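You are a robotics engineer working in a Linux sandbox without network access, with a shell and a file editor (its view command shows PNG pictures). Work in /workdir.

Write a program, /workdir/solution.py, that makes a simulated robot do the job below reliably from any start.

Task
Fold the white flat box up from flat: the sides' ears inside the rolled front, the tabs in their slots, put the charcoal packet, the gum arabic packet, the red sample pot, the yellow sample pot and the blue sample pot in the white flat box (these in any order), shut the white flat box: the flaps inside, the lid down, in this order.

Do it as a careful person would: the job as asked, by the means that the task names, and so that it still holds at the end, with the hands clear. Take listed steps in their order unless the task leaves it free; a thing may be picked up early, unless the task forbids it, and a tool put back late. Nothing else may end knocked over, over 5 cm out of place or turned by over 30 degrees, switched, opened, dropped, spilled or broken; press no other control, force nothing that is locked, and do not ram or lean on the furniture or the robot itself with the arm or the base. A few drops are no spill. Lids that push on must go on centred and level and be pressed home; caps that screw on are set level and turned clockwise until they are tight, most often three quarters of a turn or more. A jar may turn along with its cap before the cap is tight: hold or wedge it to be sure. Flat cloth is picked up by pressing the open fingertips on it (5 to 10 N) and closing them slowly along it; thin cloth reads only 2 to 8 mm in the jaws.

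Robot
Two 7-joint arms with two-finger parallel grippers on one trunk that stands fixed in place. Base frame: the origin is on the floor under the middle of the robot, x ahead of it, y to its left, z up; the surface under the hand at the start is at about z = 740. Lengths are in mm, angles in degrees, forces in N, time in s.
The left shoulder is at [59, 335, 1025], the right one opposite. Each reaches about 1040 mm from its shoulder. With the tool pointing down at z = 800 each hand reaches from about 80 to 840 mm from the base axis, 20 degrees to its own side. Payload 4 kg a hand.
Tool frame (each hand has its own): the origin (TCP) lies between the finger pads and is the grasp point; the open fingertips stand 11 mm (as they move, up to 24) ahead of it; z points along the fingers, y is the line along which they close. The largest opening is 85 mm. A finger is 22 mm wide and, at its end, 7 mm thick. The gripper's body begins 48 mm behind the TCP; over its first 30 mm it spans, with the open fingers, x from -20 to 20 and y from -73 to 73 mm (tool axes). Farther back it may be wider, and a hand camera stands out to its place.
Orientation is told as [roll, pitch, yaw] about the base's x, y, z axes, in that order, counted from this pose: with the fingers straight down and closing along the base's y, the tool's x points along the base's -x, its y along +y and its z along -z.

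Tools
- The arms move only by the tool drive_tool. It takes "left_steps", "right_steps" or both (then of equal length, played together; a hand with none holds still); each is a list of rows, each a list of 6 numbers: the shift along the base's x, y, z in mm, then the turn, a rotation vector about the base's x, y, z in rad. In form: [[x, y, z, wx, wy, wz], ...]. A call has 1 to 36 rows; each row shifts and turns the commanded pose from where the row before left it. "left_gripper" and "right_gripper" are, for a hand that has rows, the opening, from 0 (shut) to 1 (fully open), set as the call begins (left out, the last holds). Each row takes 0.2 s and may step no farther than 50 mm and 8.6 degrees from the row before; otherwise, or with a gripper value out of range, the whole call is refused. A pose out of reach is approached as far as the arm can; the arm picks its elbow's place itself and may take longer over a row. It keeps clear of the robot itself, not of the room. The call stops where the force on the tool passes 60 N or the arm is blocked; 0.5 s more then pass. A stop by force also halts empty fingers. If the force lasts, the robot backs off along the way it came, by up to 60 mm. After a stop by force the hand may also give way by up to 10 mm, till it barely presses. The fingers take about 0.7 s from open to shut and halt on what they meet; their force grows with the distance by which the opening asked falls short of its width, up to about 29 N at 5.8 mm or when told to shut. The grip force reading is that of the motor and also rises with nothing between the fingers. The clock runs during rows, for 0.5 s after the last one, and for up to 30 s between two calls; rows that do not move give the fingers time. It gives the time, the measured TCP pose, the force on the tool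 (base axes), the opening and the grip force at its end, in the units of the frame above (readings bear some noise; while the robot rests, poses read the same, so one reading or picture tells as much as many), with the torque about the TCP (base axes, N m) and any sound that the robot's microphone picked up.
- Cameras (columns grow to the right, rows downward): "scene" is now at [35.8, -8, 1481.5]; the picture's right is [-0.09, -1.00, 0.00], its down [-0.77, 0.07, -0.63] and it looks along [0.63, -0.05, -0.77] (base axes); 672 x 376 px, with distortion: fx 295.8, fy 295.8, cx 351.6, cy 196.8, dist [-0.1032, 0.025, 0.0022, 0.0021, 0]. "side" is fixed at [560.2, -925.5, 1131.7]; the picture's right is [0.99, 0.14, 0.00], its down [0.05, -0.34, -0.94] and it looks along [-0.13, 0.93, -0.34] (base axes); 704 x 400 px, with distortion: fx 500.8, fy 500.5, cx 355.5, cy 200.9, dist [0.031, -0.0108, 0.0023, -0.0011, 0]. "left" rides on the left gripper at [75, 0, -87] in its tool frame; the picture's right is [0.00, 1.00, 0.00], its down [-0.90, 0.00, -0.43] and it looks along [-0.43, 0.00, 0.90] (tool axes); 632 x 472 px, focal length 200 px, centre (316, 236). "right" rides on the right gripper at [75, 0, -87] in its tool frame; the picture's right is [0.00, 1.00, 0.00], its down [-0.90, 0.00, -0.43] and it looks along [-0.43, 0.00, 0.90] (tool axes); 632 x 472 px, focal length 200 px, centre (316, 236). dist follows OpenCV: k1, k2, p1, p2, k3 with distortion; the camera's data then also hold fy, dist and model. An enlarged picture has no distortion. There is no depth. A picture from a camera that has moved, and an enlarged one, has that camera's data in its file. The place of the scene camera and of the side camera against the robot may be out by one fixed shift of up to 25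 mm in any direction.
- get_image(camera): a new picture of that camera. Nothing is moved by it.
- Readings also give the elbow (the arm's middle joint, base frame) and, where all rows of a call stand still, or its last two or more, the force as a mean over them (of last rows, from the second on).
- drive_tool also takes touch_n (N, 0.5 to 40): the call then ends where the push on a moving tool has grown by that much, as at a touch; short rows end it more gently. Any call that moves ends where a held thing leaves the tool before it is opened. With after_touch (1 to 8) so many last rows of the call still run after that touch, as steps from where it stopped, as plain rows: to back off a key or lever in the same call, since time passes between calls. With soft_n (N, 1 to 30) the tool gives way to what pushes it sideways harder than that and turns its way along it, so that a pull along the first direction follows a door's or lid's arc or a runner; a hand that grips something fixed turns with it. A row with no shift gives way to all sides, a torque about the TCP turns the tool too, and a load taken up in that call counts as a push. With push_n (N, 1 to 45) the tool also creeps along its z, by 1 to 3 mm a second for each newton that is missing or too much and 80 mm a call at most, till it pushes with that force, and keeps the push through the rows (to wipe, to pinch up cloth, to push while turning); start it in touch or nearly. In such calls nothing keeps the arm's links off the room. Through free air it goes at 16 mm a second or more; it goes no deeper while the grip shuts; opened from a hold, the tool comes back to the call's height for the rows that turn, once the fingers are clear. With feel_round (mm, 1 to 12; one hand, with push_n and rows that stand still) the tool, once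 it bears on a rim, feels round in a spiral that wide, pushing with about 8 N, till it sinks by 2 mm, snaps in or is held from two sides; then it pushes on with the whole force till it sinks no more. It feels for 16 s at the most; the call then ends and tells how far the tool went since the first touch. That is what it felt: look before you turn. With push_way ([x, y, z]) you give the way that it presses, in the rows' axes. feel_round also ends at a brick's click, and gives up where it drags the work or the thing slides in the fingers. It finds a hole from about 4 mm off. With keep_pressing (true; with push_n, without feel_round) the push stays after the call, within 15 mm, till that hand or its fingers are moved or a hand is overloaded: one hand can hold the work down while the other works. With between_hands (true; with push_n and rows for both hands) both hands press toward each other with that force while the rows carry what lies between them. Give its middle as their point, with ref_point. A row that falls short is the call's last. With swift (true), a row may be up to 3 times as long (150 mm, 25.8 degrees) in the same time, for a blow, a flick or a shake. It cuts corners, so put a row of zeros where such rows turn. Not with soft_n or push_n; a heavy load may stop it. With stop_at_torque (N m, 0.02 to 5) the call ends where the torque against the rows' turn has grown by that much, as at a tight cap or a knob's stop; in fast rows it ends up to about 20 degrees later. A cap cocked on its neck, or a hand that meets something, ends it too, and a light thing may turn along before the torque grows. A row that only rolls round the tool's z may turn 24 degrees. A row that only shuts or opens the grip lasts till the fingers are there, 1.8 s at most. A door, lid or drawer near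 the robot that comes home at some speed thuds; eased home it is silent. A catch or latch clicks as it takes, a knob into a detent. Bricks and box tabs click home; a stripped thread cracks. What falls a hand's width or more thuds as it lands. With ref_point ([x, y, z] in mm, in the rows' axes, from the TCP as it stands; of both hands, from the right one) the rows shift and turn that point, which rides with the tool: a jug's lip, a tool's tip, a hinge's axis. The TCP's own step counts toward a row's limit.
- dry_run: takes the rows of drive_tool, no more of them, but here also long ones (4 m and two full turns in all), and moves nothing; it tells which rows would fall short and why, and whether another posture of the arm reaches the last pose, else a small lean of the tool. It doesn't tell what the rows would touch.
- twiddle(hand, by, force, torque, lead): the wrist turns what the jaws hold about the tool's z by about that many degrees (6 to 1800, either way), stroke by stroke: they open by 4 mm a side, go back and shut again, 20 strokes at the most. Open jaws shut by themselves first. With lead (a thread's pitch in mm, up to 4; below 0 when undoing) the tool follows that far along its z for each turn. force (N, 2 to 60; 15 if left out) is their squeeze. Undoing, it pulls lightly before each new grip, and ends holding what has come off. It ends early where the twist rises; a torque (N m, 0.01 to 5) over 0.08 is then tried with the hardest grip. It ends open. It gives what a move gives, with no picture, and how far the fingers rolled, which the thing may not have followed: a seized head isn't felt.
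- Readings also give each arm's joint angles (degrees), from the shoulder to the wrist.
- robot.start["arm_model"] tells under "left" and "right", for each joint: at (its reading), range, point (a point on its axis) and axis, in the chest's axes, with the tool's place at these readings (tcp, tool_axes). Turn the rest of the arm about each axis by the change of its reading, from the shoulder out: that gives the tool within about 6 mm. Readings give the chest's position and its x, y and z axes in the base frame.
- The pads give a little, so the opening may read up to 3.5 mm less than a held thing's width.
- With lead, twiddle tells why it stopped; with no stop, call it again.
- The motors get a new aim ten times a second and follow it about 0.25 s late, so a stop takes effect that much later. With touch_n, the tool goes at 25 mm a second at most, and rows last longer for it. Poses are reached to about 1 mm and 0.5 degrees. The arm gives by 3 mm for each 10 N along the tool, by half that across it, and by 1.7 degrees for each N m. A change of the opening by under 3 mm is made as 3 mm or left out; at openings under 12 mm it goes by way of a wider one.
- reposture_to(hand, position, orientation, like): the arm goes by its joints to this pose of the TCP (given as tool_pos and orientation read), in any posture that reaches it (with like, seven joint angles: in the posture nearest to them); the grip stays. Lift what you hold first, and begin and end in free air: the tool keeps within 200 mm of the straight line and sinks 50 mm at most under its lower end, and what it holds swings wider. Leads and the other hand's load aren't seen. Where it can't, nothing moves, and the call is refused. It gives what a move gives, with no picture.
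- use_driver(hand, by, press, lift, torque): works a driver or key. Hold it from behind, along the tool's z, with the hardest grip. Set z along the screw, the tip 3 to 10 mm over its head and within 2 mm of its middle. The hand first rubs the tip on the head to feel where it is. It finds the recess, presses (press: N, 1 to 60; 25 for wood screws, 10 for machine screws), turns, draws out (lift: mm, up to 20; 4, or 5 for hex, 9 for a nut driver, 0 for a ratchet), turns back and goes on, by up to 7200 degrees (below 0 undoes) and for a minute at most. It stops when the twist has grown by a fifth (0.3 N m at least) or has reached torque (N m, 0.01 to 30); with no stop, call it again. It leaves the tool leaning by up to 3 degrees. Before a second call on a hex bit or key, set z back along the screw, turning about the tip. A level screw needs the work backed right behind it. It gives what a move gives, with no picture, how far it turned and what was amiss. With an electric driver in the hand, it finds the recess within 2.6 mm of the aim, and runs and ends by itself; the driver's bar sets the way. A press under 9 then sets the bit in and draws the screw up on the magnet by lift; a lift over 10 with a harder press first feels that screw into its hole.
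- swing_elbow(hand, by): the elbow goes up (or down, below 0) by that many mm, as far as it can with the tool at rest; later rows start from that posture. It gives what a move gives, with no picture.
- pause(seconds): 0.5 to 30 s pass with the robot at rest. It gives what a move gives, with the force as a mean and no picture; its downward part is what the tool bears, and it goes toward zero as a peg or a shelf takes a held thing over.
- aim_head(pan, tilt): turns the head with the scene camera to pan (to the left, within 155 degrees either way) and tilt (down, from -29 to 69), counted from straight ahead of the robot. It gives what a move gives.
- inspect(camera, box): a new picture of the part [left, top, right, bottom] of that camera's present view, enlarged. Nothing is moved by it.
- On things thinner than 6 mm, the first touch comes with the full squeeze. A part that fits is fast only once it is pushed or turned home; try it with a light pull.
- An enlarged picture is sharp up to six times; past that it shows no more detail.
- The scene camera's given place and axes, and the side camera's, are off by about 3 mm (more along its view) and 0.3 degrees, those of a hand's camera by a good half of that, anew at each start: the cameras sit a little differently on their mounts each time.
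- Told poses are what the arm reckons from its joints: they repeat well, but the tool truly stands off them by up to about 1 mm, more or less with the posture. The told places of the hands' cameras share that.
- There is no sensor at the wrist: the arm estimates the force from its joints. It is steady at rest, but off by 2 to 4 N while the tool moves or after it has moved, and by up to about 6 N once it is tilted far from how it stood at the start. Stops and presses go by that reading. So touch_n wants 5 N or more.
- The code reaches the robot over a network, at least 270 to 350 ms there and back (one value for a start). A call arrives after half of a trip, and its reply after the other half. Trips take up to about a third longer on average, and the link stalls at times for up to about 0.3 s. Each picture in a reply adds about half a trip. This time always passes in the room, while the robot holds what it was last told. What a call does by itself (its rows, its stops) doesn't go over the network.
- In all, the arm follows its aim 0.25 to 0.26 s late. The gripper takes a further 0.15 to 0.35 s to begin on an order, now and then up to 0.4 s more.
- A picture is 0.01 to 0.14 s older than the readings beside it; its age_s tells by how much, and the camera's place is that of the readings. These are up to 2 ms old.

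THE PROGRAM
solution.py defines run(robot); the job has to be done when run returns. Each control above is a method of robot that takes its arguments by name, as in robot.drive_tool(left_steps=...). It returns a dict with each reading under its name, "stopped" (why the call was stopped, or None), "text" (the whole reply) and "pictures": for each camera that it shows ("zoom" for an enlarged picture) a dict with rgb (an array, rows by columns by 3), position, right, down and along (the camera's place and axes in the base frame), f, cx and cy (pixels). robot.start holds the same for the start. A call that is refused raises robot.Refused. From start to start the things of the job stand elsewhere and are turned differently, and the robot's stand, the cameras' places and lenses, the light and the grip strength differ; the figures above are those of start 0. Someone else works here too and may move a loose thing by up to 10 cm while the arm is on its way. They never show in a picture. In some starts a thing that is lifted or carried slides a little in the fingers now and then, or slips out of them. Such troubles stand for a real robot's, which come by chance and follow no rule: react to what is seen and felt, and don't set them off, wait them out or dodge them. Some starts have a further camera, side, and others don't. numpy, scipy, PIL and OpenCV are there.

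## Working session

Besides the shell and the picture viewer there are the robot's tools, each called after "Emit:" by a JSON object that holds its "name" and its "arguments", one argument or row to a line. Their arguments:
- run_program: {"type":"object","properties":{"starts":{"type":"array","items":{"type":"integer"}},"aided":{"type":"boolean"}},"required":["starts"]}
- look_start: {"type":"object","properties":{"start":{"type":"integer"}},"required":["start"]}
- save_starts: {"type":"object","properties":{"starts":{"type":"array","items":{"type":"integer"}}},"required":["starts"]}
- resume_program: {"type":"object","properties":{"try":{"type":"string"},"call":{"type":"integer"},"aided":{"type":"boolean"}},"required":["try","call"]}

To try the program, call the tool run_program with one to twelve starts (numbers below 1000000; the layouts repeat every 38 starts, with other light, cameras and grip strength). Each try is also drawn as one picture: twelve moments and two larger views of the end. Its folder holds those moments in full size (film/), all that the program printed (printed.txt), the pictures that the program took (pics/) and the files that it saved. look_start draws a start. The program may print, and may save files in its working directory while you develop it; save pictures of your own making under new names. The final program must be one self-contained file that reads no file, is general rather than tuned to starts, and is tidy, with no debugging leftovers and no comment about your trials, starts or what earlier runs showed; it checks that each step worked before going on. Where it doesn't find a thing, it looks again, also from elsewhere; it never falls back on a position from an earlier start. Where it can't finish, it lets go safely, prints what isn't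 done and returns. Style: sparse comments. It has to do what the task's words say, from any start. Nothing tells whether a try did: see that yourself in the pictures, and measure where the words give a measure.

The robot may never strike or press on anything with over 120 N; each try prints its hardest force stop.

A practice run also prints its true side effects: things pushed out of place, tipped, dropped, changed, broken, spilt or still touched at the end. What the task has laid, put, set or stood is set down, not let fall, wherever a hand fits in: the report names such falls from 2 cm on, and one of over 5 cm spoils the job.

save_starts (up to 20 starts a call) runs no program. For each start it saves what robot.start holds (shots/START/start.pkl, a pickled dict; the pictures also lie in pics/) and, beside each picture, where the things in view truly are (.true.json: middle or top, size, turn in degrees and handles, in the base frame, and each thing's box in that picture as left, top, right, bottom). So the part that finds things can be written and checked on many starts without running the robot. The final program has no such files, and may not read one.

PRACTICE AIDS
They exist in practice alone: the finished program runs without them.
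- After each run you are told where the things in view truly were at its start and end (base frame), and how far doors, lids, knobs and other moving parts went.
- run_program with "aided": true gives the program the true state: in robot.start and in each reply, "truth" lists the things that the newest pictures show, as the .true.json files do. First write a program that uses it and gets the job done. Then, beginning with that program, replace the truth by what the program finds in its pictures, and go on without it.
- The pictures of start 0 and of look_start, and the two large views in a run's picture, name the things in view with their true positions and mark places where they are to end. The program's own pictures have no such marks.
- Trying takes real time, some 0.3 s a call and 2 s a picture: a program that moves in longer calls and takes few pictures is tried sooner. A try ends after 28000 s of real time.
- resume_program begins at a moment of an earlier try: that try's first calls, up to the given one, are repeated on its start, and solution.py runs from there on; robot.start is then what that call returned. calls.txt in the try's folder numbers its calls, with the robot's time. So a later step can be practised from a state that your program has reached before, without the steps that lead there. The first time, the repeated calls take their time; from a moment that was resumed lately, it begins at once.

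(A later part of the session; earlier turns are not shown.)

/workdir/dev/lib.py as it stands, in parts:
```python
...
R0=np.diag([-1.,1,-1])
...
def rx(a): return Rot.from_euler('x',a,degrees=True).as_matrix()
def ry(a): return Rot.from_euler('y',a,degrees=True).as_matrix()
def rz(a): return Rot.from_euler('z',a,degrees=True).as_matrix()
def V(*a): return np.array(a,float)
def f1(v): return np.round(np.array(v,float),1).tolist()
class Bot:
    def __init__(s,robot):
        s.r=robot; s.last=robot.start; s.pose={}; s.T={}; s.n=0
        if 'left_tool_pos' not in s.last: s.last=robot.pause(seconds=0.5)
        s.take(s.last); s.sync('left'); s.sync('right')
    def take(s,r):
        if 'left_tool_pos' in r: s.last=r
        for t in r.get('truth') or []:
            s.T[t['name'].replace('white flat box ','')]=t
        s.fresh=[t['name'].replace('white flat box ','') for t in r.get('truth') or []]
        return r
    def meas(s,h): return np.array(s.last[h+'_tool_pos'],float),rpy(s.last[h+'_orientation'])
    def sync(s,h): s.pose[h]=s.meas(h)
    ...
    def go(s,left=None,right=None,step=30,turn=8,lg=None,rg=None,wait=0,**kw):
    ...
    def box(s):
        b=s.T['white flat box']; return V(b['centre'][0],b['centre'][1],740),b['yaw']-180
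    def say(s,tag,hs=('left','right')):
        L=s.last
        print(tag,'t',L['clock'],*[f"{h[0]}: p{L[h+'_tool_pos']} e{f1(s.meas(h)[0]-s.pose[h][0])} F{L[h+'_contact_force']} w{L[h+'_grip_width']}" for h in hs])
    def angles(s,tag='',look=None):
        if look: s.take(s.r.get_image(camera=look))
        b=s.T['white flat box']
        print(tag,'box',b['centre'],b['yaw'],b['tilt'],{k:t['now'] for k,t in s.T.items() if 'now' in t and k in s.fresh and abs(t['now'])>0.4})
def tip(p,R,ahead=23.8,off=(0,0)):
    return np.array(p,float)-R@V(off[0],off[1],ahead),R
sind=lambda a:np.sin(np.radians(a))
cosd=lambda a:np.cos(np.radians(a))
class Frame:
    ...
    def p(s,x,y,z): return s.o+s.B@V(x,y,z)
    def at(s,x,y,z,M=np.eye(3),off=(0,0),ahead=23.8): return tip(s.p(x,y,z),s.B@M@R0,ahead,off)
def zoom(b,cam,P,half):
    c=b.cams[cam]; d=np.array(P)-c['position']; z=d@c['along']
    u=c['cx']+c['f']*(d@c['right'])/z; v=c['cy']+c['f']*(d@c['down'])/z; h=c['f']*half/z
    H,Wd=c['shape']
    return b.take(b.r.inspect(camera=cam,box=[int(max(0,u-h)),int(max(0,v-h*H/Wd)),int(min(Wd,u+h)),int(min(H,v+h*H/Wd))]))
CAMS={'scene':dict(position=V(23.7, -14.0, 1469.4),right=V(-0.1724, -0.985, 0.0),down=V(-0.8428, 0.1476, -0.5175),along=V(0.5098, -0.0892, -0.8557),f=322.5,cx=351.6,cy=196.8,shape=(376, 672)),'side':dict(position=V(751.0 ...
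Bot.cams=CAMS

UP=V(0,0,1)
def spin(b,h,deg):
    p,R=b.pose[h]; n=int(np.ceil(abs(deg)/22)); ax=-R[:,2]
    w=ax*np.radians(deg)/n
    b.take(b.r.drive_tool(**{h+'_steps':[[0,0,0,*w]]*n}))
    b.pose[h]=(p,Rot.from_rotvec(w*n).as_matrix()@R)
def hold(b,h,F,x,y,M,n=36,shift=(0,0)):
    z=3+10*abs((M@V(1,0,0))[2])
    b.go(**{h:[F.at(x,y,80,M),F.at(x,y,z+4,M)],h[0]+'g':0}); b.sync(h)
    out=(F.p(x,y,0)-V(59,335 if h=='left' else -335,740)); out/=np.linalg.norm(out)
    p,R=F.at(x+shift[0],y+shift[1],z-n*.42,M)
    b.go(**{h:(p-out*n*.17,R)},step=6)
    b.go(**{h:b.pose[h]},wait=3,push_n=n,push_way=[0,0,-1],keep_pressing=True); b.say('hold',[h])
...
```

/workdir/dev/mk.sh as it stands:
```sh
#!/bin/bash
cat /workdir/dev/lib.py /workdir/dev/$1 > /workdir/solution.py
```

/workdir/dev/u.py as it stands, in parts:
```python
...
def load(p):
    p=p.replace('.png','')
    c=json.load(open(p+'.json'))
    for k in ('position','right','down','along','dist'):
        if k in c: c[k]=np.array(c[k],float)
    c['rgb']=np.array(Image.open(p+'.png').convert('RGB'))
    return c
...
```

```bash
cd /workdir && python3 - <<'E'
s=open('dev/lib.py').read()
i=s.index('def hold(')
s=s[:i]
s=s.replace("""    def at(s,x,y,z,M=np.eye(3),off=(0,0),ahead=23.8): return tip(s.p(x,y,z),s.B@M@R0,ahead,off)""",
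"""    def at(s,x,y,z,M=np.eye(3),w=0,side=0):
        R=s.B@M@R0
        return s.p(x,y,z)-R@V(0,side*w/2,ahead(w)),R
    def of(s,pose,w=0,side=0):
        p,R=pose
        return s.B.T@(p+R@V(0,side*w/2,ahead(w))-s.o)
def ahead(w): return np.sqrt(57.15**2-(w/2-5.6)**2)-33.2""")
s=s.replace("""{k:t['now'] for k,t in s.T.items() if 'now' in t and k in s.fresh and abs(t['now'])>0.4})""","""' '.join('%s=%.0f'%(SHORT(k),t['now']) for k,t in s.T.items() if 'now' in t and k in s.fresh and abs(t['now'])>0.9))""")
s=s.replace("class Bot:","SHORT=lambda k:k.replace('right ','N').replace('left ','F').replace('front ear','fe').replace('back ear','be').replace('lid wing','wing').replace(' wall','').replace('wall ','').replace('lid flap','flap')\nclass Bot:")
s=s.replace("""f"{h[0]}: p{L[h+'_tool_pos']} e{f1(s.meas(h)[0]-s.pose[h][0])} F{L[h+'_contact_force']} w{L[h+'_grip_width']}" for h in hs])""","""f"{h[0]}: e{f0(s.meas(h)[0]-s.pose[h][0])} F{f0(L[h+'_contact_force'])} w{L[h+'_grip_width']}" for h in hs],end=' | '); s.angles()""")
s=s.replace("def f1(v)","def f0(v): return '('+' '.join('%.0f'%x for x in v)+')'\ndef f1(v)")
s=s.replace("print(tag,'box',b['centre'],b['yaw'],b['tilt'],","print(tag,f0(b['centre']),'%.0f'%(b['yaw']%360-180),b['tilt'],")
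s+='''
SH={'left':V(59,335,740),'right':V(59,-335,740)}
def hold(b,h,F,x,y,M,n=36):
    z=3+10*abs((M@V(1,0,0))[2])
    b.go(**{h:[F.at(x,y,90,M),F.at(x,y,z+4,M)],h[0]+'g':0}); b.sync(h)
    out=F.p(x,y,0)-SH[h]; out/=np.linalg.norm(out)
    p,R=F.at(x,y,z-n*.42,M)
    b.go(**{h:(p-out*n*.2,R)},step=6)
    brace(b,h,V(0,0,0),n)
def brace(b,h,d,n=36):
    p,R=b.pose[h]
    b.go(**{h:(p+d,R)},wait=2,push_n=n,push_way=[0,0,-1],keep_pressing=True); b.say('hold',[h])
def unhold(b,h,up=90):
    p,R=b.pose[h]; b.go(**{h:[(p+UP*25,R),(p+UP*(up+15),R)]}); b.sync(h)
def lean(n,deg): return Rot.from_rotvec(np.cross(UP,n)*np.radians(deg)).as_matrix()
def rest(b):
    b.take(b.r.get_image(camera='scene')); b.angles('state')
    print('  j',f0(b.last['left_joint angles']),f0(b.last['right_joint angles']),'elb',f0(b.last['left_elbow']),f0(b.last['right_elbow']))
def fold(b,h,F,H,n,L,yaw,to=138,force=14,r=38,w=85):
    H=V(*H,0); n=V(*n,0); M=lean(n,5.5)@rz(yaw)
    side=np.sign((M@R0)[:,1]@n)
    at=lambda r,z,w=w:F.at(*(H+n*r+UP*z),M,w,side)
    b.go(**{h:[at(L+10,85,85),at(L+9,8,85)],h[0]+'g':1}); b.sync(h)
    way=(-F.B@n).tolist()
    b.go(**{h:at(L+6,-1.5,85)},step=5)
    b.go(**{h:at(L-7,-1.5,85)},step=4.5,wait=2,push_n=force,push_way=way); b.say('edge',[h])
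    p,R=b.pose[h]
    off=(F.of(b.pose[h],85,side)-H)@n-L
    H=H+n*off
    b.go(**{h:[(p+F.B@(-n*(L-np.sqrt(L*L-k*k))+UP*(k+2)),R) for k in np.arange(0,L*.52,2.2)]},push_n=force,push_way=way); b.say('lift %.1f'%off,[h])
    p,R=b.pose[h]
    b.go(**{h:(p+F.B@n*24,R)},step=12); b.sync(h)
    if w<85: b.go(**{h:at(L+14,20),h[0]+'g':w/85},wait=2)
    way=[at(L+8,2),at(L-5,2)]+[at(L*cosd(a)-7,L*sind(a)-5) for a in (15,25,35,45)]
    way+=[at(L*cosd(60)-5,L*sind(60)-10),at(L*cosd(75)-3,r)]
    arc=lambda a:at(r*cosd(a)+1.4*sind(a)-3*sind(a),1.4+r*sind(a)-1.4*cosd(a)+2.5*cosd(a))
    way+=[arc(a) for a in np.linspace(90,to,int((to-90)/15)+2)]
    b.go(**{h:way},step=10,wait=1); b.say('fold',[h])
    b.go(**{h:[arc(a) for a in np.arange(to-20,85,-25)]+[at(12,r+8),at(16,L+35)]},step=20); b.angles('released')
def ear(b,h,F,sx,sy,M,to=150,z=27,hinge=100,start=140):
    A=(M@R0)[:2,:2]*V(11,np.interp(0,[0,1],[14,14]))
    def at(a,gap=0,z=z):
        d=V(-sx*sind(a),sy*cosd(a)); n=V(sx*cosd(a),sy*sind(a))
        q=V(sx*np.interp(a,[45,100],[89,hinge]),sy*73.2)+38*d+(np.abs(n@A).sum()+1.4+gap)*n
        return F.at(*q,z,M)
    b.go(**{h:[F.at(sx*start,sy*111,85,M),F.at(sx*start,sy*111,z,M)],h[0]+'g':0})
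    b.go(**{h:[at(a) for a in range(0,46,15)]},step=20); b.say('ear45',[h])
    b.go(**{h:[at(a) for a in range(60,91,15)]},step=20); b.say('ear90',[h])
    b.go(**{h:[at(a) for a in np.linspace(105,to,4)]},step=20); b.say('ear',[h])
    b.go(**{h:[at(a,2) for a in (to-25,105,80)]+[at(65,6),at(65,6,85)]},step=25); b.angles('released')
'''
open('dev/lib.py','w').write(s)
E
cat > dev/e14.py <<'E'
import time
def run(robot):
    t0=time.time()
    b=Bot(robot)
    F=Frame(*b.box())
    HR=rx(30)@rz(-90)
    b.go(left=F.at(-100,150,150,rz(100)),right=F.at(0,-48,120,HR),lg=1,rg=0)
    spin(b,'left',170)
    hold(b,'right',F,0,-48,HR)
    brace(b,'right',F.B@V(-5,0,0))
    fold(b,'left',F,(-89,28),(-1,0),51.3,-90,w=60)
    F=Frame(*b.box())
    brace(b,'right',F.B@V(10,0,0))
    fold(b,'left',F,(89,28),(1,0),51.3,-90,w=60)
    brace(b,'right',F.B@V(-5,0,0))
    F=Frame(*b.box())
    b.go(left=F.at(100,140,100,rz(180)),lg=0); rest(b)
    ear(b,'left',F,1,1,rz(180))
    ear(b,'left',F,-1,1,rz(180))
    unhold(b,'right')
    b.go(left=F.at(0,230,150,rz(180)),right=F.at(0,-170,150,HR))
    rest(b)
    print('wall',t0%10000,time.time()-t0)
E
dev/mk.sh e14.py
```

```text
(no output)
```

Emit:
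{"name": "run_program", "arguments": {
  "starts": [2,15,36],
  "aided": true
}}

```text
start 2: the program ran to its end; ended at 82 s after 39 calls; force stops 0; side effects: none; picture: runs/017_start2/film.png
truly, at the start (base frame, mm): white flat box middle [531.0, -18.0, 741.0], turned 177.0 degrees; charcoal packet middle [529.0, -405.0, 757.0], turned -85.0 degrees; white flat box inside top [530.0, -19.0, 743.0], turned 177.0 degrees; gum arabic packet middle [424.0, -414.0, 758.0], turned -85.0 degrees; sample pot middle [581.0, 272.0, 763.0], turned -117.0 degrees; sample pot middle [509.0, 308.0, 763.0], turned -117.0 degrees; sample pot middle [438.0, 344.0, 763.0], turned -117.0 degrees; white flat box inner wall middle [538.0, 142.0, 741.0], turned to -0.0 degrees (shut 90.0, open 0.0); white flat box wall top middle [536.0, 113.0, 741.0], turned to -0.0 degrees (shut 90.0, open 0.0); jar board middle [509.0, 308.0, 744.0], turned -117.0 degrees; white flat box front wall middle [535.0, 84.0, 741.0], turned to -0.0 degrees (shut 90.0, open 0.0); white flat box right front ear middle [421.0, 90.0, 741.0], turned to -0.0 degrees (shut 90.0, open 0.0); white flat box right back ear middle [412.0, -114.0, 741.0], turned to 0.0 degrees (shut 90.0, open 0.0); white flat box right lid wing middle [418.0, -215.0, 741.0], turned to 0.0 degrees (shut 90.0, open 0.0); white flat box back wall middle [526.0, -120.0, 741.0], turned to -0.0 degrees (shut 90.0, open 0.0); white flat box left front ear middle [649.0, 80.0, 741.0], turned to -0.0 degrees (shut 90.0, open 0.0)
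truly, at the end (base frame, mm): white flat box middle [529.0, -19.0, 741.0], turned 178.0 degrees; charcoal packet middle [529.0, -405.0, 757.0], turned -85.0 degrees; white flat box inside top [529.0, -21.0, 743.0], turned 178.0 degrees; gum arabic packet middle [424.0, -414.0, 758.0], turned -85.0 degrees; sample pot middle [581.0, 272.0, 763.0], turned -117.0 degrees; sample pot middle [509.0, 308.0, 763.0], turned -117.0 degrees; sample pot middle [438.0, 344.0, 763.0], turned -117.0 degrees; white flat box lid middle [522.0, -219.0, 742.0], turned to -0.2 degrees (shut 90.0, open 0.0); white flat box inner wall middle [535.0, 140.0, 742.0], turned to -0.0 degrees (shut 90.0, open 0.0); white flat box back wall middle [526.0, -122.0, 742.0], turned to 0.2 degrees (shut 90.0, open 0.0); white flat box left back ear middle [626.0, -125.0, 764.0], turned to -1.3 degrees (shut 90.0, open 0.0); white flat box right back ear middle [426.0, -118.0, 764.0], turned to -0.9 degrees (shut 90.0, open 0.0); jar board middle [509.0, 308.0, 744.0], turned -117.0 degrees; white flat box wall top middle [534.0, 112.0, 742.0], turned to -0.0 degrees (shut 90.0, open 0.0); white flat box left lid wing middle [626.0, -225.0, 742.0], turned to -0.0 degrees (shut 90.0, open 0.0); white flat box right lid wing middle [418.0, -218.0, 742.0], turned to 0.0 degrees (shut 90.0, open 0.0)
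truly, parts that move: white flat box inner wall turns from 90 (shut) to 0 (open) degrees: -0 at the start, -0 to -0 on the way, -0 at the end; white flat box wall top turns from 90 (shut) to 0 (open) degrees: -0 at the start, -0 to -0 on the way, -0 at the end; white flat box front wall turns from 90 (shut) to 0 (open) degrees: -0 at the start, -0 to 0.2 on the way, 0.1 at the end; white flat box right front ear turns from 90 (shut) to 0 (open) degrees: -0 at the start, -2.8 to 145.8 on the way, 74.7 at the end; white flat box right back ear turns from 90 (shut) to 0 (open) degrees: 0 at the start, -2.8 to 0.3 on the way, -0.9 at the end; white flat box right lid wing turns from 90 (shut) to 0 (open) degrees: 0 at the start, 0 to 0 on the way, 0 at the end; white flat box back wall turns from 90 (shut) to 0 (open) degrees: -0 at the start, -0 to 0.4 on the way, 0.2 at the end; white flat box left front ear turns from 90 (shut) to 0 (open) degrees: -0 at the start, -1.3 to 145.1 on the way, 74.2 at the end
hold t 11.3 r: e(0 0 0) F(-1 0 38) w0.0 |  (531 -18 741) -3 0 
hold t 12.7 r: e(0 0 0) F(5 1 36) w0.0 |  (531 -18 741) -3 0 
edge t 18.6 l: e(0 0 0) F(-14 2 6) w85.5 |  (531 -18 741) -3 0 
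lift -1.0 t 22.0 l: e(0 0 0) F(-12 -0 1) w85.5 |  (531 -18 741) -3 0 Nside=32
fold t 29.1 l: e(-1 -1 2) F(-3 -1 5) w60.9 |  (531 -18 741) -3 0 Nfe=-3 Nbe=-3 Nside=136
released (531 -18 741) -3 0 Nfe=-1 Nbe=-1 Nside=70
hold t 32.9 r: e(0 0 0) F(-6 -1 36) w0.0 |  (531 -18 741) -3 0 Nfe=-1 Nbe=-1 Nside=70
edge t 39.0 l: e(0 0 0) F(14 -3 1) w85.5 |  (530 -18 741) -2 0 Nbe=-1 Nside=70
lift -2.3 t 42.5 l: e(0 0 0) F(11 0 2) w85.5 |  (530 -18 741) -2 0 Nbe=-1 Fside=34 Nside=70
fold t 50.5 l: e(2 -0 3) F(3 -2 6) w60.9 |  (530 -18 741) -2 0 Nbe=-1 Ffe=-1 Fbe=-1 Fside=135 Nside=70
released (530 -18 741) -2 0 Nbe=-1 Ffe=-1 Fbe=-1 Fside=70 Nside=70
hold t 54.0 r: e(0 0 0) F(-2 -1 35) w0.0 |  (530 -18 741) -2 0 Nbe=-1 Ffe=-1 Fbe=-1 Fside=70 Nside=70
state (530 -18 741) -2 0 Nbe=-1 Ffe=-1 Fbe=-1 Fside=70 Nside=70
  j (45 62 65 63 -53 83 12) (-8 53 -31 103 -15 21 91) elb (331 71 1217) (389 -384 1282)
ear45 t 61.4 l: e(0 0 -0) F(3 -1 1) w0.0 |  (530 -18 741) -2 0 Ffe=40 Fbe=-1 Fside=89 Nside=70
ear90 t 62.8 l: e(0 0 0) F(0 -1 -0) w0.0 |  (530 -18 741) -2 0 Ffe=88 Fbe=-1 Fside=87 Nside=70
ear t 64.5 l: e(-0 0 -0) F(-0 -1 -1) w0.0 |  (530 -18 741) -2 0 Ffe=145 Fbe=-1 Fside=65 Nside=70
released (530 -18 741) -2 0 Ffe=74 Fbe=-1 Fside=64 Nside=70
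ear45 t 71.4 l: e(1 0 -1) F(-1 -3 2) w0.0 |  (530 -18 741) -2 0 Nfe=38 Fbe=-1 Fside=64 Nside=91
ear90 t 72.8 l: e(0 -1 -1) F(0 -2 1) w0.0 |  (530 -18 741) -2 0 Nfe=89 Fbe=-1 Fside=64 Nside=91
ear t 74.6 l: e(1 -1 -0) F(1 -0 0) w0.0 |  (530 -18 741) -2 0 Nfe=146 Fbe=-1 Fside=64 Nside=66
released (530 -18 741) -2 0 Nfe=75 Fbe=-1 Fside=64 Nside=65
state (529 -19 741) -2 0 Fbe=-1
  j (52 48 71 90 -46 76 27) (-24 36 -33 98 -15 49 95) elb (262 87 1303) (281 -437 1366)
wall 8919.07813334465 145.5706648826599

start 15: the program ran to its end; ended at 83 s after 39 calls; force stops 0; side effects: none; picture: runs/017_start15/film.png
truly, at the start (base frame, mm): white flat box middle [550.0, -16.0, 741.0], turned -179.0 degrees; charcoal packet middle [603.0, -403.0, 757.0], turned -92.0 degrees; white flat box inside top [550.0, -18.0, 743.0], turned -179.0 degrees; gum arabic packet middle [498.0, -399.0, 758.0], turned -92.0 degrees; sample pot middle [634.0, 295.0, 763.0], turned -90.0 degrees; sample pot middle [554.0, 295.0, 763.0], turned -90.0 degrees; sample pot middle [474.0, 294.0, 763.0], turned -90.0 degrees; white flat box inner wall middle [547.0, 144.0, 741.0], turned to -0.0 degrees (shut 90.0, open 0.0); jar board middle [554.0, 295.0, 744.0], turned -90.0 degrees; white flat box wall top middle [547.0, 115.0, 741.0], turned to -0.0 degrees (shut 90.0, open 0.0); white flat box front wall middle [548.0, 86.0, 741.0], turned to -0.0 degrees (shut 90.0, open 0.0); white flat box right front ear middle [433.0, 85.0, 741.0], turned to -0.0 degrees (shut 90.0, open 0.0); white flat box left front ear middle [662.0, 89.0, 741.0], turned to -0.0 degrees (shut 90.0, open 0.0); white flat box right back ear middle [437.0, -120.0, 741.0], turned to 0.0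 degrees (shut 90.0, open 0.0); white flat box right lid wing middle [449.0, -220.0, 741.0], turned to 0.0 degrees (shut 90.0, open 0.0); white flat box right side middle [435.0, -18.0, 741.0], turned to 0.0 degrees (shut 90.0, open 0.0)
truly, at the end (base frame, mm): white flat box middle [546.0, -16.0, 741.0], turned -177.0 degrees; charcoal packet middle [603.0, -403.0, 757.0], turned -92.0 degrees; white flat box inside top [546.0, -18.0, 743.0], turned -177.0 degrees; gum arabic packet middle [498.0, -399.0, 758.0], turned -92.0 degrees; sample pot middle [634.0, 295.0, 763.0], turned -90.0 degrees; sample pot middle [554.0, 295.0, 763.0], turned -90.0 degrees; sample pot middle [474.0, 294.0, 763.0], turned -90.0 degrees; white flat box lid middle [556.0, -215.0, 742.0], turned to -0.3 degrees (shut 90.0, open 0.0); white flat box inner wall middle [538.0, 143.0, 742.0], turned to -0.0 degrees (shut 90.0, open 0.0); white flat box back wall middle [551.0, -118.0, 742.0], turned to 0.2 degrees (shut 90.0, open 0.0); jar board middle [554.0, 295.0, 744.0], turned -90.0 degrees; white flat box left back ear middle [652.0, -113.0, 764.0], turned to -1.3 degrees (shut 90.0, open 0.0); white flat box right back ear middle [451.0, -123.0, 764.0], turned to -0.9 degrees (shut 90.0, open 0.0); white flat box wall top middle [540.0, 115.0, 742.0], turned to -0.0 degrees (shut 90.0, open 0.0); white flat box left lid wing middle [660.0, -213.0, 742.0], turned to -0.0 degrees (shut 90.0, open 0.0); white flat box right lid wing middle [452.0, -223.0, 742.0], turned to -0.0 degrees (shut 90.0, open 0.0)
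truly, parts that move: white flat box inner wall turns from 90 (shut) to 0 (open) degrees: -0 at the start, -0 to -0 on the way, -0 at the end; white flat box wall top turns from 90 (shut) to 0 (open) degrees: -0 at the start, -0 to -0 on the way, -0 at the end; white flat box front wall turns from 90 (shut) to 0 (open) degrees: -0 at the start, -0 to 0.3 on the way, 0.2 at the end; white flat box right front ear turns from 90 (shut) to 0 (open) degrees: -0 at the start, -3.2 to 146 on the way, 76.9 at the end; white flat box left front ear turns from 90 (shut) to 0 (open) degrees: -0 at the start, -1.4 to 146.3 on the way, 77.3 at the end; white flat box right back ear turns from 90 (shut) to 0 (open) degrees: 0 at the start, -3.2 to 0.3 on the way, -0.9 at the end; white flat box right lid wing turns from 90 (shut) to 0 (open) degrees: 0 at the start, 0 to 0 on the way, -0 at the end; white flat box right side turns from 90 (shut) to 0 (open) degrees: 0 at the start, 0 to 136.4 on the way, 65.4 at the end
hold t 11.2 r: e(0 0 0) F(-4 -2 36) w0.0 |  (550 -16 741) 1 0 
hold t 12.6 r: e(0 0 0) F(4 1 36) w0.0 |  (550 -16 741) 1 0 
edge t 18.4 l: e(0 0 0) F(-14 -0 7) w85.8 |  (550 -16 741) 1 0 
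lift -0.9 t 21.9 l: e(0 0 0) F(-13 1 1) w85.8 |  (550 -16 741) 1 0 Nside=31
fold t 29.0 l: e(-1 -1 2) F(-5 -1 6) w61.2 |  (550 -16 741) 1 0 Nfe=-3 Nbe=-3 Nside=136
released (550 -16 741) 1 0 Nside=70
hold t 32.4 r: e(0 0 0) F(-7 -2 38) w0.0 |  (550 -16 741) 1 0 Nside=70
edge t 38.5 l: e(0 0 0) F(13 2 1) w85.8 |  (547 -16 741) 2 0 Nside=70 Fside=1
lift -5.2 t 41.9 l: e(0 0 0) F(10 2 1) w85.8 |  (546 -16 741) 3 0 Nside=70 Fside=35
fold t 49.1 l: e(2 -2 3) F(4 -1 5) w60.9 |  (546 -15 741) 3 0 Ffe=-1 Nside=70 Fbe=-1 Fside=135
released (546 -15 741) 3 0 Ffe=-1 Nside=70 Fbe=-1 Fside=69
hold t 53.5 r: e(0 0 0) F(-3 -2 35) w0.0 |  (547 -15 741) 3 0 Ffe=-1 Nside=70 Fbe=-1 Fside=69
state (547 -15 741) 3 0 Ffe=-1 Nside=70 Fbe=-1 Fside=69
  j (44 62 65 64 -54 83 8) (-7 55 -30 96 -12 28 92) elb (335 75 1215) (398 -379 1270)
ear45 t 60.8 l: e(1 -1 -2) F(1 0 1) w0.0 |  (547 -15 741) 3 0 Ffe=38 Nside=70 Fbe=-1 Fside=90
ear90 t 62.2 l: e(0 -1 -1) F(-0 1 -0) w0.0 |  (547 -15 741) 3 0 Ffe=89 Nside=70 Fbe=-1 Fside=86
ear t 64.7 l: e(1 -1 -1) F(-2 -1 0) w0.0 |  (547 -15 741) 3 0 Ffe=146 Nside=70 Fbe=-1 Fside=64
released (547 -15 741) 3 0 Ffe=77 Nside=70 Fbe=-1 Fside=63
ear45 t 71.5 l: e(1 -1 -1) F(-3 -1 -1) w0.0 |  (547 -15 741) 3 0 Nfe=39 Nside=91 Fbe=-1 Fside=63
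ear90 t 72.9 l: e(1 -1 -1) F(-2 1 2) w0.0 |  (547 -15 741) 3 0 Nfe=88 Nside=89 Fbe=-1 Fside=63
ear t 75.4 l: e(1 -1 -1) F(1 2 0) w0.0 |  (547 -15 741) 3 0 Nfe=146 Nside=66 Fbe=-1 Fside=63
released (547 -15 741) 3 0 Nfe=77 Nside=65 Fbe=-1 Fside=63
state (546 -16 741) 3 0 Fbe=-1
  j (52 48 72 91 -47 76 23) (-22 41 -33 89 -11 55 96) elb (262 85 1301) (312 -438 1344)
wall 8919.239793777466 148.22519040107727

start 36: the program ran to its end; ended at 82 s after 39 calls; force stops 0; side effects: none; picture: runs/017_start36/film.png
truly, at the start (base frame, mm): white flat box middle [551.0, 45.0, 741.0], turned 176.0 degrees; charcoal packet middle [614.0, -364.0, 757.0], turned -25.0 degrees; white flat box inside top [551.0, 43.0, 743.0], turned 176.0 degrees; gum arabic packet middle [569.0, -459.0, 758.0], turned -25.0 degrees; sample pot middle [644.0, 337.0, 763.0], turned -93.0 degrees; sample pot middle [565.0, 340.0, 763.0], turned -93.0 degrees; sample pot middle [485.0, 344.0, 763.0], turned -93.0 degrees; white flat box inner wall middle [563.0, 204.0, 741.0], turned to -0.0 degrees (shut 90.0, open 0.0); white flat box right front ear middle [445.0, 156.0, 741.0], turned to -0.0 degrees (shut 90.0, open 0.0); white flat box wall top middle [561.0, 176.0, 741.0], turned to -0.0 degrees (shut 90.0, open 0.0); white flat box front wall middle [559.0, 147.0, 741.0], turned to -0.0 degrees (shut 90.0, open 0.0); jar board middle [565.0, 340.0, 744.0], turned -93.0 degrees; white flat box right lid wing middle [433.0, -149.0, 741.0], turned to 0.0 degrees (shut 90.0, open 0.0); white flat box right back ear middle [430.0, -48.0, 741.0], turned to 0.0 degrees (shut 90.0, open 0.0); white flat box lid middle [537.0, -154.0, 741.0], turned to 0.0 degrees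 (shut 90.0, open 0.0); white flat box back wall middle [544.0, -57.0, 741.0], turned to -0.0 degrees (shut 90.0, open 0.0)
truly, at the end (base frame, mm): white flat box middle [551.0, 44.0, 741.0], turned 176.0 degrees; charcoal packet middle [614.0, -364.0, 757.0], turned -25.0 degrees; white flat box inside top [551.0, 43.0, 743.0], turned 176.0 degrees; gum arabic packet middle [569.0, -459.0, 758.0], turned -25.0 degrees; sample pot middle [644.0, 337.0, 763.0], turned -93.0 degrees; sample pot middle [565.0, 340.0, 763.0], turned -93.0 degrees; sample pot middle [485.0, 344.0, 763.0], turned -93.0 degrees; white flat box lid middle [538.0, -154.0, 742.0], turned to -0.2 degrees (shut 90.0, open 0.0); jar board middle [565.0, 340.0, 744.0], turned -93.0 degrees; white flat box inner wall middle [562.0, 204.0, 742.0], turned to -0.0 degrees (shut 90.0, open 0.0); white flat box back wall middle [544.0, -58.0, 742.0], turned to 0.1 degrees (shut 90.0, open 0.0); white flat box right back ear middle [445.0, -50.0, 765.0], turned to -1.1 degrees (shut 90.0, open 0.0); white flat box left back ear middle [645.0, -64.0, 764.0], turned to -1.2 degrees (shut 90.0, open 0.0); white flat box wall top middle [560.0, 175.0, 742.0], turned to -0.0 degrees (shut 90.0, open 0.0); white flat box left lid wing middle [641.0, -165.0, 742.0], turned to -0.0 degrees (shut 90.0, open 0.0); white flat box right lid wing middle [434.0, -150.0, 742.0], turned to -0.0 degrees (shut 90.0, open 0.0)
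truly, parts that move: white flat box inner wall turns from 90 (shut) to 0 (open) degrees: -0 at the start, -0 to -0 on the way, -0 at the end; white flat box right front ear turns from 90 (shut) to 0 (open) degrees: -0 at the start, -1.9 to 144.5 on the way, 73.6 at the end; white flat box wall top turns from 90 (shut) to 0 (open) degrees: -0 at the start, -0 to -0 on the way, -0 at the end; white flat box front wall turns from 90 (shut) to 0 (open) degrees: -0 at the start, -0 to 0.2 on the way, 0.1 at the end; white flat box right lid wing turns from 90 (shut) to 0 (open) degrees: 0 at the start, 0 to 0 on the way, -0 at the end; white flat box right back ear turns from 90 (shut) to 0 (open) degrees: 0 at the start, -1.9 to 0.3 on the way, -1.1 at the end; white flat box lid turns from 90 (shut) to 0 (open) degrees: 0 at the start, -0.4 to 0 on the way, -0.2 at the end; white flat box back wall turns from 90 (shut) to 0 (open) degrees: -0 at the start, -0 to 0.4 on the way, 0.1 at the end
hold t 11.3 r: e(0 0 0) F(0 -0 36) w0.0 |  (551 45 741) -4 0 
hold t 12.7 r: e(0 0 0) F(4 1 34) w0.0 |  (551 45 741) -4 0 
edge t 18.5 l: e(0 0 0) F(-14 1 6) w85.5 |  (552 45 741) -4 0 
lift -2.2 t 21.9 l: e(0 0 0) F(-11 2 2) w85.5 |  (553 44 741) -5 0 Nside=31
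fold t 29.2 l: e(-1 -1 3) F(-2 -1 5) w60.8 |  (553 44 741) -5 0 Nfe=-2 Nbe=-2 Nside=136
released (553 44 741) -5 0 Nfe=-1 Nbe=-1 Nside=70
hold t 32.9 r: e(0 0 0) F(-6 -3 39) w0.0 |  (553 44 741) -5 0 Nfe=-1 Nbe=-1 Nside=70
edge t 39.7 l: e(0 0 0) F(11 0 2) w85.5 |  (552 45 741) -4 0 Nbe=-1 Nside=70
lift -2.4 t 43.2 l: e(0 0 0) F(10 1 2) w85.5 |  (552 45 741) -4 0 Nbe=-1 Nside=70 Fside=33
fold t 50.2 l: e(2 0 3) F(3 0 4) w60.8 |  (552 45 741) -4 0 Nbe=-1 Fbe=-1 Nside=70 Fside=135 Ffe=-1
released (552 45 741) -4 0 Nbe=-1 Fbe=-1 Nside=70 Fside=69 Ffe=-1
hold t 53.7 r: e(0 0 0) F(-0 2 35) w0.0 |  (552 45 741) -4 0 Nbe=-1 Fbe=-1 Nside=70 Fside=69 Ffe=-1
state (552 45 741) -4 0 Nbe=-1 Fbe=-1 Nside=70 Fside=69 Ffe=-1
  j (37 61 61 61 -50 82 17) (2 54 -27 96 -19 22 87) elb (361 112 1222) (399 -326 1275)
ear45 t 60.9 l: e(2 0 -0) F(1 0 0) w0.0 |  (552 45 741) -4 0 Nbe=-1 Fbe=-1 Nside=70 Fside=89 Ffe=37
ear90 t 62.3 l: e(1 -0 0) F(2 0 1) w0.0 |  (552 45 741) -4 0 Nbe=-1 Fbe=-1 Nside=70 Fside=86 Ffe=88
ear t 63.9 l: e(1 -0 -1) F(0 0 2) w0.0 |  (552 45 741) -4 0 Nbe=-1 Fbe=-1 Nside=70 Fside=65 Ffe=147
released (552 45 741) -4 0 Nbe=-1 Fbe=-1 Nside=70 Fside=64 Ffe=74
ear45 t 71.4 l: e(1 1 0) F(-1 0 1) w0.0 |  (552 45 741) -4 0 Nfe=38 Nbe=-1 Fbe=-1 Nside=91 Fside=64
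ear90 t 73.6 l: e(1 1 -0) F(0 -0 0) w0.0 |  (552 45 741) -4 0 Nfe=86 Nbe=-1 Fbe=-1 Nside=87 Fside=64
ear t 75.2 l: e(1 1 -1) F(0 2 0) w0.0 |  (552 45 741) -4 0 Nfe=144 Nbe=-1 Fbe=-1 Nside=68 Fside=64
released (552 45 741) -4 0 Nfe=74 Nbe=-1 Fbe=-1 Nside=66 Fside=64
state (551 44 741) -4 0 Nbe=-1 Fbe=-1
  j (40 47 65 86 -43 75 33) (-13 36 -27 96 -19 46 90) elb (303 134 1308) (298 -391 1366)
wall 8915.489996433258 153.3817274570465
```

```bash
cd /workdir && cat > dev/e15.py <<'E'
def run(robot):
    b=Bot(robot)
    F=Frame(*b.box())
    HR=rx(30)@rz(-90)
    b.go(left=F.at(55,230,150,rz(170)),right=F.at(-55,0,150,HR),lg=1,rg=0)
    hold(b,'right',F,-55,98,HR)
    brace(b,'right',F.B@V(0,5,0))
    zoom(b,'side',F.p(0,100,30),160)
    fold(b,'left',F,(52,129),(0,1),57,180,to=108,w=50)
    unhold(b,'right')
    hold(b,'right',F,0,-20,HR); rest(b)
    F=Frame(*b.box())
    M=rz(180); r=40
    arc=lambda a,d=0:F.at(0,127.6+r*cosd(a)+(8+d)*sind(a),1.4+r*sind(a)-1.4*cosd(a),M)
    b.go(left=[F.at(0,200,70,M),F.at(0,200,20,M)],lg=0)
    for a in (70,90,110,130,150,165,175,183):
        b.go(left=arc(a),step=12); b.say('st2 %d'%a,['left'])
    zoom(b,'side',F.p(0,100,30),120)
    b.go(left=[arc(150,3),arc(110,3),arc(75,5),F.at(0,160,100,M)],step=20); b.angles('released')
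    zoom(b,'side',F.p(0,100,30),120); rest(b)
E
dev/mk.sh e15.py; python3 - <<'E'
import pickle,json
d=pickle.load(open('/workdir/shots/36/start.pkl','rb'))
s=open('/workdir/dev/lib.py').read()
s=s.replace("    c=b.cams[cam]; d=","    c=b.cam(cam); d=").replace("H,Wd=c['shape']","H,Wd=c['rgb'].shape[:2]")
i=s.index('CAMS='); j=s.index('Bot.cams=CAMS')+len('Bot.cams=CAMS')
s=s[:i]+s[j:]
s=s.replace("    def meas(s,h)","""    def cam(s,c):
        if c not in s.cams: s.cams[c]={k:np.array(v) for k,v in (s.r.start.get('pictures',{}).get(c) or s.take(s.r.get_image(camera=c))['pictures'][c]).items()}
        return s.cams[c]
    def meas(s,h)""").replace("s.n=0","s.cams={}")
open('/workdir/dev/lib.py','w').write(s)
print(d['pictures']['side'].keys())
E
dev/mk.sh e15.py
```

```text
dict_keys(['position', 'right', 'down', 'along', 'f', 'cx', 'cy', 'fy', 'dist', 'model', 'age_s', 'rgb'])
```

Emit:
{"name": "run_program", "arguments": {
  "starts": [36],
  "aided": true
}}

```text
start 36: the program ran to its end; ended at 54 s after 32 calls; force stops 0; side effects: set box is still touched; picture: runs/018_start36/film.png
truly, at the start (base frame, mm): white flat box middle [551.0, 45.0, 741.0], turned 176.0 degrees; charcoal packet middle [614.0, -364.0, 757.0], turned -25.0 degrees; white flat box inside top [551.0, 43.0, 743.0], turned 176.0 degrees; gum arabic packet middle [569.0, -459.0, 758.0], turned -25.0 degrees; sample pot middle [644.0, 337.0, 763.0], turned -93.0 degrees; sample pot middle [565.0, 340.0, 763.0], turned -93.0 degrees; sample pot middle [485.0, 344.0, 763.0], turned -93.0 degrees; white flat box inner wall middle [563.0, 204.0, 741.0], turned to -0.0 degrees (shut 90.0, open 0.0); white flat box right front ear middle [445.0, 156.0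, 741.0], turned to -0.0 degrees (shut 90.0, open 0.0); white flat box wall top middle [561.0, 176.0, 741.0], turned to -0.0 degrees (shut 90.0, open 0.0); white flat box front wall middle [559.0, 147.0, 741.0], turned to -0.0 degrees (shut 90.0, open 0.0); jar board middle [565.0, 340.0, 744.0], turned -93.0 degrees; white flat box right lid wing middle [433.0, -149.0, 741.0], turned to 0.0 degrees (shut 90.0, open 0.0); white flat box right back ear middle [430.0, -48.0, 741.0], turned to 0.0 degrees (shut 90.0, open 0.0); white flat box lid middle [537.0, -154.0, 741.0], turned to 0.0 degrees (shut 90.0, open 0.0); white flat box back wall middle [544.0, -57.0, 741.0], turned to -0.0 degrees (shut 90.0, open 0.0)
truly, at the end (base frame, mm): white flat box middle [544.0, 39.0, 741.0], turned 171.0 degrees; charcoal packet middle [614.0, -364.0, 757.0], turned -25.0 degrees; white flat box inside top [544.0, 38.0, 743.0], turned 171.0 degrees; gum arabic packet middle [569.0, -459.0, 758.0], turned -25.0 degrees; sample pot middle [644.0, 337.0, 763.0], turned -93.0 degrees; sample pot middle [565.0, 340.0, 763.0], turned -93.0 degrees; sample pot middle [485.0, 344.0, 763.0], turned -93.0 degrees; white flat box back wall middle [527.0, -61.0, 741.0], turned to 0.1 degrees (shut 90.0, open 0.0); white flat box inner wall middle [565.0, 169.0, 768.0], turned to 87.4 degrees (shut 90.0, open 0.0); white flat box left side middle [657.0, 21.0, 741.0], turned to 0.1 degrees (shut 90.0, open 0.0); white flat box wall top middle [565.0, 169.0, 742.0], turned to 10.1 degrees (shut 90.0, open 0.0); white flat box right side middle [431.0, 58.0, 742.0], turned to 0.1 degrees (shut 90.0, open 0.0); white flat box front wall middle [560.0, 140.0, 741.0], turned to -0.0 degrees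 (shut 90.0, open 0.0); white flat box left back ear middle [640.0, -80.0, 742.0], turned to 0.1 degrees (shut 90.0, open 0.0); white flat box right back ear middle [414.0, -42.0, 742.0], turned to 0.1 degrees (shut 90.0, open 0.0); white flat box left front ear middle [673.0, 122.0, 742.0], turned to 0.5 degrees (shut 90.0, open 0.0)
truly, parts that move: white flat box inner wall turns from 90 (shut) to 0 (open) degrees: -0 at the start, -0.5 to 154.4 on the way, 87.4 at the end; white flat box right front ear turns from 90 (shut) to 0 (open) degrees: -0 at the start, -0 to 0.5 on the way, 0.5 at the end; white flat box wall top turns from 90 (shut) to 0 (open) degrees: -0 at the start, -0 to 25.6 on the way, 10.1 at the end; white flat box front wall turns from 90 (shut) to 0 (open) degrees: -0 at the start, -0 to 8.9 on the way, -0 at the end; white flat box right lid wing turns from 90 (shut) to 0 (open) degrees: 0 at the start, 0 to 0 on the way, 0 at the end; white flat box right back ear turns from 90 (shut) to 0 (open) degrees: 0 at the start, 0 to 0.1 on the way, 0.1 at the end; white flat box lid turns from 90 (shut) to 0 (open) degrees: 0 at the start, 0 to 0 on the way, 0 at the end; white flat box back wall turns from 90 (shut) to 0 (open) degrees: -0 at the start, -0.7 to 0.1 on the way, 0.1 at the end
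hold t 10.2 r: e(0 0 0) F(-1 -3 35) w0.0 |  (551 45 742) -4 0 
hold t 11.7 r: e(0 0 0) F(-4 -10 36) w0.0 |  (551 45 742) -4 0 
edge t 17.4 l: e(0 0 0) F(6 12 4) w85.5 |  (549 43 742) -6 0 
lift -4.8 t 21.1 l: e(0 0 0) F(7 11 5) w85.5 |  (547 42 742) -7 0 inner=20 top=16
fold t 28.1 l: e(-1 -0 1) F(-2 1 4) w52.4 |  (544 39 742) -9 0 inner=107 top=13
released (544 40 742) -9 0 inner=54 top=6
hold t 37.8 r: e(0 0 0) F(-1 -1 36) w0.0 |  (544 39 741) -9 0 inner=54 top=6
state (544 39 741) -9 0 inner=54 top=6
  j (19 46 9 74 -14 60 -2) (5 55 -27 93 -16 22 82) elb (347 238 1318) (402 -308 1269)
st2 70 t 42.0 l: e(1 0 -0) F(0 1 0) w0.0 |  (544 39 741) -9 0 inner=77 top=10 front=2
st2 90 t 43.2 l: e(1 1 -1) F(2 2 0) w0.0 |  (544 39 741) -9 0 inner=88 top=12 front=6
st2 110 t 44.5 l: e(0 1 -1) F(1 2 2) w0.0 |  (544 39 741) -9 0 inner=102 top=14 front=9
st2 130 t 45.7 l: e(1 1 -0) F(1 2 2) w0.0 |  (544 39 741) -9 0 inner=122 top=16 front=6
st2 150 t 46.9 l: e(0 0 -0) F(2 1 2) w0.0 |  (544 39 741) -9 0 inner=143 top=14 front=2
st2 165 t 47.9 l: e(1 1 -0) F(1 2 2) w0.0 |  (544 39 741) -9 0 inner=154 top=16
st2 175 t 49.0 l: e(1 2 1) F(1 1 5) w0.0 |  (544 39 741) -9 0 inner=154 top=24
st2 183 t 50.0 l: e(1 2 5) F(-1 4 13) w0.0 |  (544 39 741) -9 0 inner=154 top=26
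released (544 39 741) -9 0 inner=87 top=10
state (544 39 741) -9 0 inner=87 top=10
  j (20 40 10 85 -7 56 0) (5 55 -27 93 -16 22 82) elb (315 243 1348) (402 -308 1269)
```

```bash
cd /workdir && python3 - <<'E'
s=open('dev/lib.py').read()
s+='''
HR=rx(30)@rz(-90)
def stage2(b,F):
    M=rz(180); r=36
    arc=lambda a,d=0:F.at(0,134.6+r*cosd(a)+(8+d)*sind(a),1.4+r*sind(a)-1.4*cosd(a),M)
    b.go(left=[F.at(0,140,90,M),F.at(0,205,80,M),F.at(0,200,26,M)],lg=0)
    b.go(left=[F.at(0,165,28,M)]+[arc(a) for a in (80,100,120,140,155,168)],step=14,wait=1); b.say('st2',['left'])
    b.go(left=[arc(140,3),arc(110,3),arc(75,5),F.at(0,165,80,M)],step=20); b.angles('released')
def first(b):
    F=Frame(*b.box())
    M=ry(-30)
    b.go(left=F.at(25,230,150,rz(170)),right=F.at(-25,60,150,M),lg=1,rg=0)
    hold(b,'right',F,-25,93,M)
    fold(b,'left',F,(22,134.6),(0,1),48.4,180,to=92,w=60,force=13)
    unhold(b,'right')
    F=Frame(*b.box())
    b.go(left=F.at(-100,130,130,rz(180)),right=F.at(0,-48,120,HR),lg=1,rg=0)
    spin(b,'left',90)
    hold(b,'right',F,0,-48,HR)
    brace(b,'right',F.B@V(-5,0,0))
    fold(b,'left',F,(-89,20),(-1,0),51.3,-90,w=60)
    F=Frame(*b.box())
    brace(b,'right',F.B@V(10,0,0))
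    fold(b,'left',F,(89,20),(1,0),51.3,-90,w=60)
    brace(b,'right',F.B@V(-5,0,0))
    F=Frame(*b.box())
    b.go(left=F.at(100,110,100,rz(180)),lg=0)
    ear(b,'left',F,1,1,rz(180))
    ear(b,'left',F,-1,1,rz(180))
    stage2(b,Frame(*b.box()))
'''
s=s.replace("b.go(**{h:[at(a) for a in range(0,46,15)]},step=20); b.say('ear45',[h])\n    b.go(**{h:[at(a) for a in range(60,91,15)]},step=20); b.say('ear90',[h])\n    b.go(**{h:[at(a) for a in np.linspace(105,to,4)]},step=20); b.say('ear',[h])","b.go(**{h:[at(a) for a in list(range(0,91,15))+list(np.linspace(105,to,4))]},step=20); b.say('ear',[h])")
s=s.replace("keep_pressing=True); b.say('hold',[h])","keep_pressing=True)").replace("; b.say('edge',[h])","")
open('dev/lib.py','w').write(s)
E
cat > dev/e16.py <<'E'
def run(robot):
    b=Bot(robot)
    first(b)
    rest(b)
    F=Frame(*b.box())
    h='left'; L=59.5; H=V(0,76.5,0); n=V(0,1,0); force=13
    def at(r,z,lam=5.5,w=85):
        M=lean(n,lam)@rz(180)
        return F.at(*(H+n*r+UP*z),M,w,-1)
    b.go(left=[at(L+12,85),at(L+10,8)],lg=1); b.sync(h)
    way=(-F.B@n).tolist()
    b.go(left=at(L+6,-1.5),step=5)
    b.go(left=at(L-7,-1.5),step=4.5,wait=2,push_n=force,push_way=way); b.say('edge',[h])
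    p,R=b.pose[h]
    b.go(**{h:[(p+F.B@(-n*(L-np.sqrt(L*L-k*k))+UP*(k+2)),R) for k in np.arange(0,L*.52,2.2)]},push_n=force,push_way=way); b.say('lift',[h])
    p,R=b.pose[h]
    b.go(**{h:(p+F.B@n*26,R)},step=12); b.sync(h); b.angles('rest')
    zoom(b,'side',F.p(0,80,30),130)
    b.go(left=[at(L+8,3,15),at(L-6,3,15)]+[at(L*cosd(a)-8,L*sind(a)-6,l) for a,l in ((15,15),(25,17),(35,20),(45,25))],step=10); b.say('45',[h])
    arc=lambda a,r,l,w=85:at(r*cosd(a)+1.4*sind(a)-3*sind(a),1.4+r*sind(a)-1.4*cosd(a),l,w)
    b.go(left=[arc(60,46,32)],step=10); b.say('60',[h])
    b.go(left=[arc(75,43,40)],step=10); b.say('75',[h])
    b.go(left=[arc(90,40,45)],step=10); b.say('90',[h])
    zoom(b,'side',F.p(0,80,30),130)
    for w,l,r in ((55,40,40),(45,25,35),(35,10,29),(20,0,25),(12,0,23)):
        b.go(left=arc(90,r,l,w),lg=w/85,step=6,turn=4,wait=1); b.say('w%d'%w,[h])
        if w in (45,20): zoom(b,'side',F.p(0,80,30),130)
    r=b.go(left=b.pose[h],lg=0,wait=4); b.say('shut',[h]); print(r['text'][-600:])
    zoom(b,'side',F.p(0,80,30),130); rest(b)
E
dev/mk.sh e16.py
```

```text
(no output)
```

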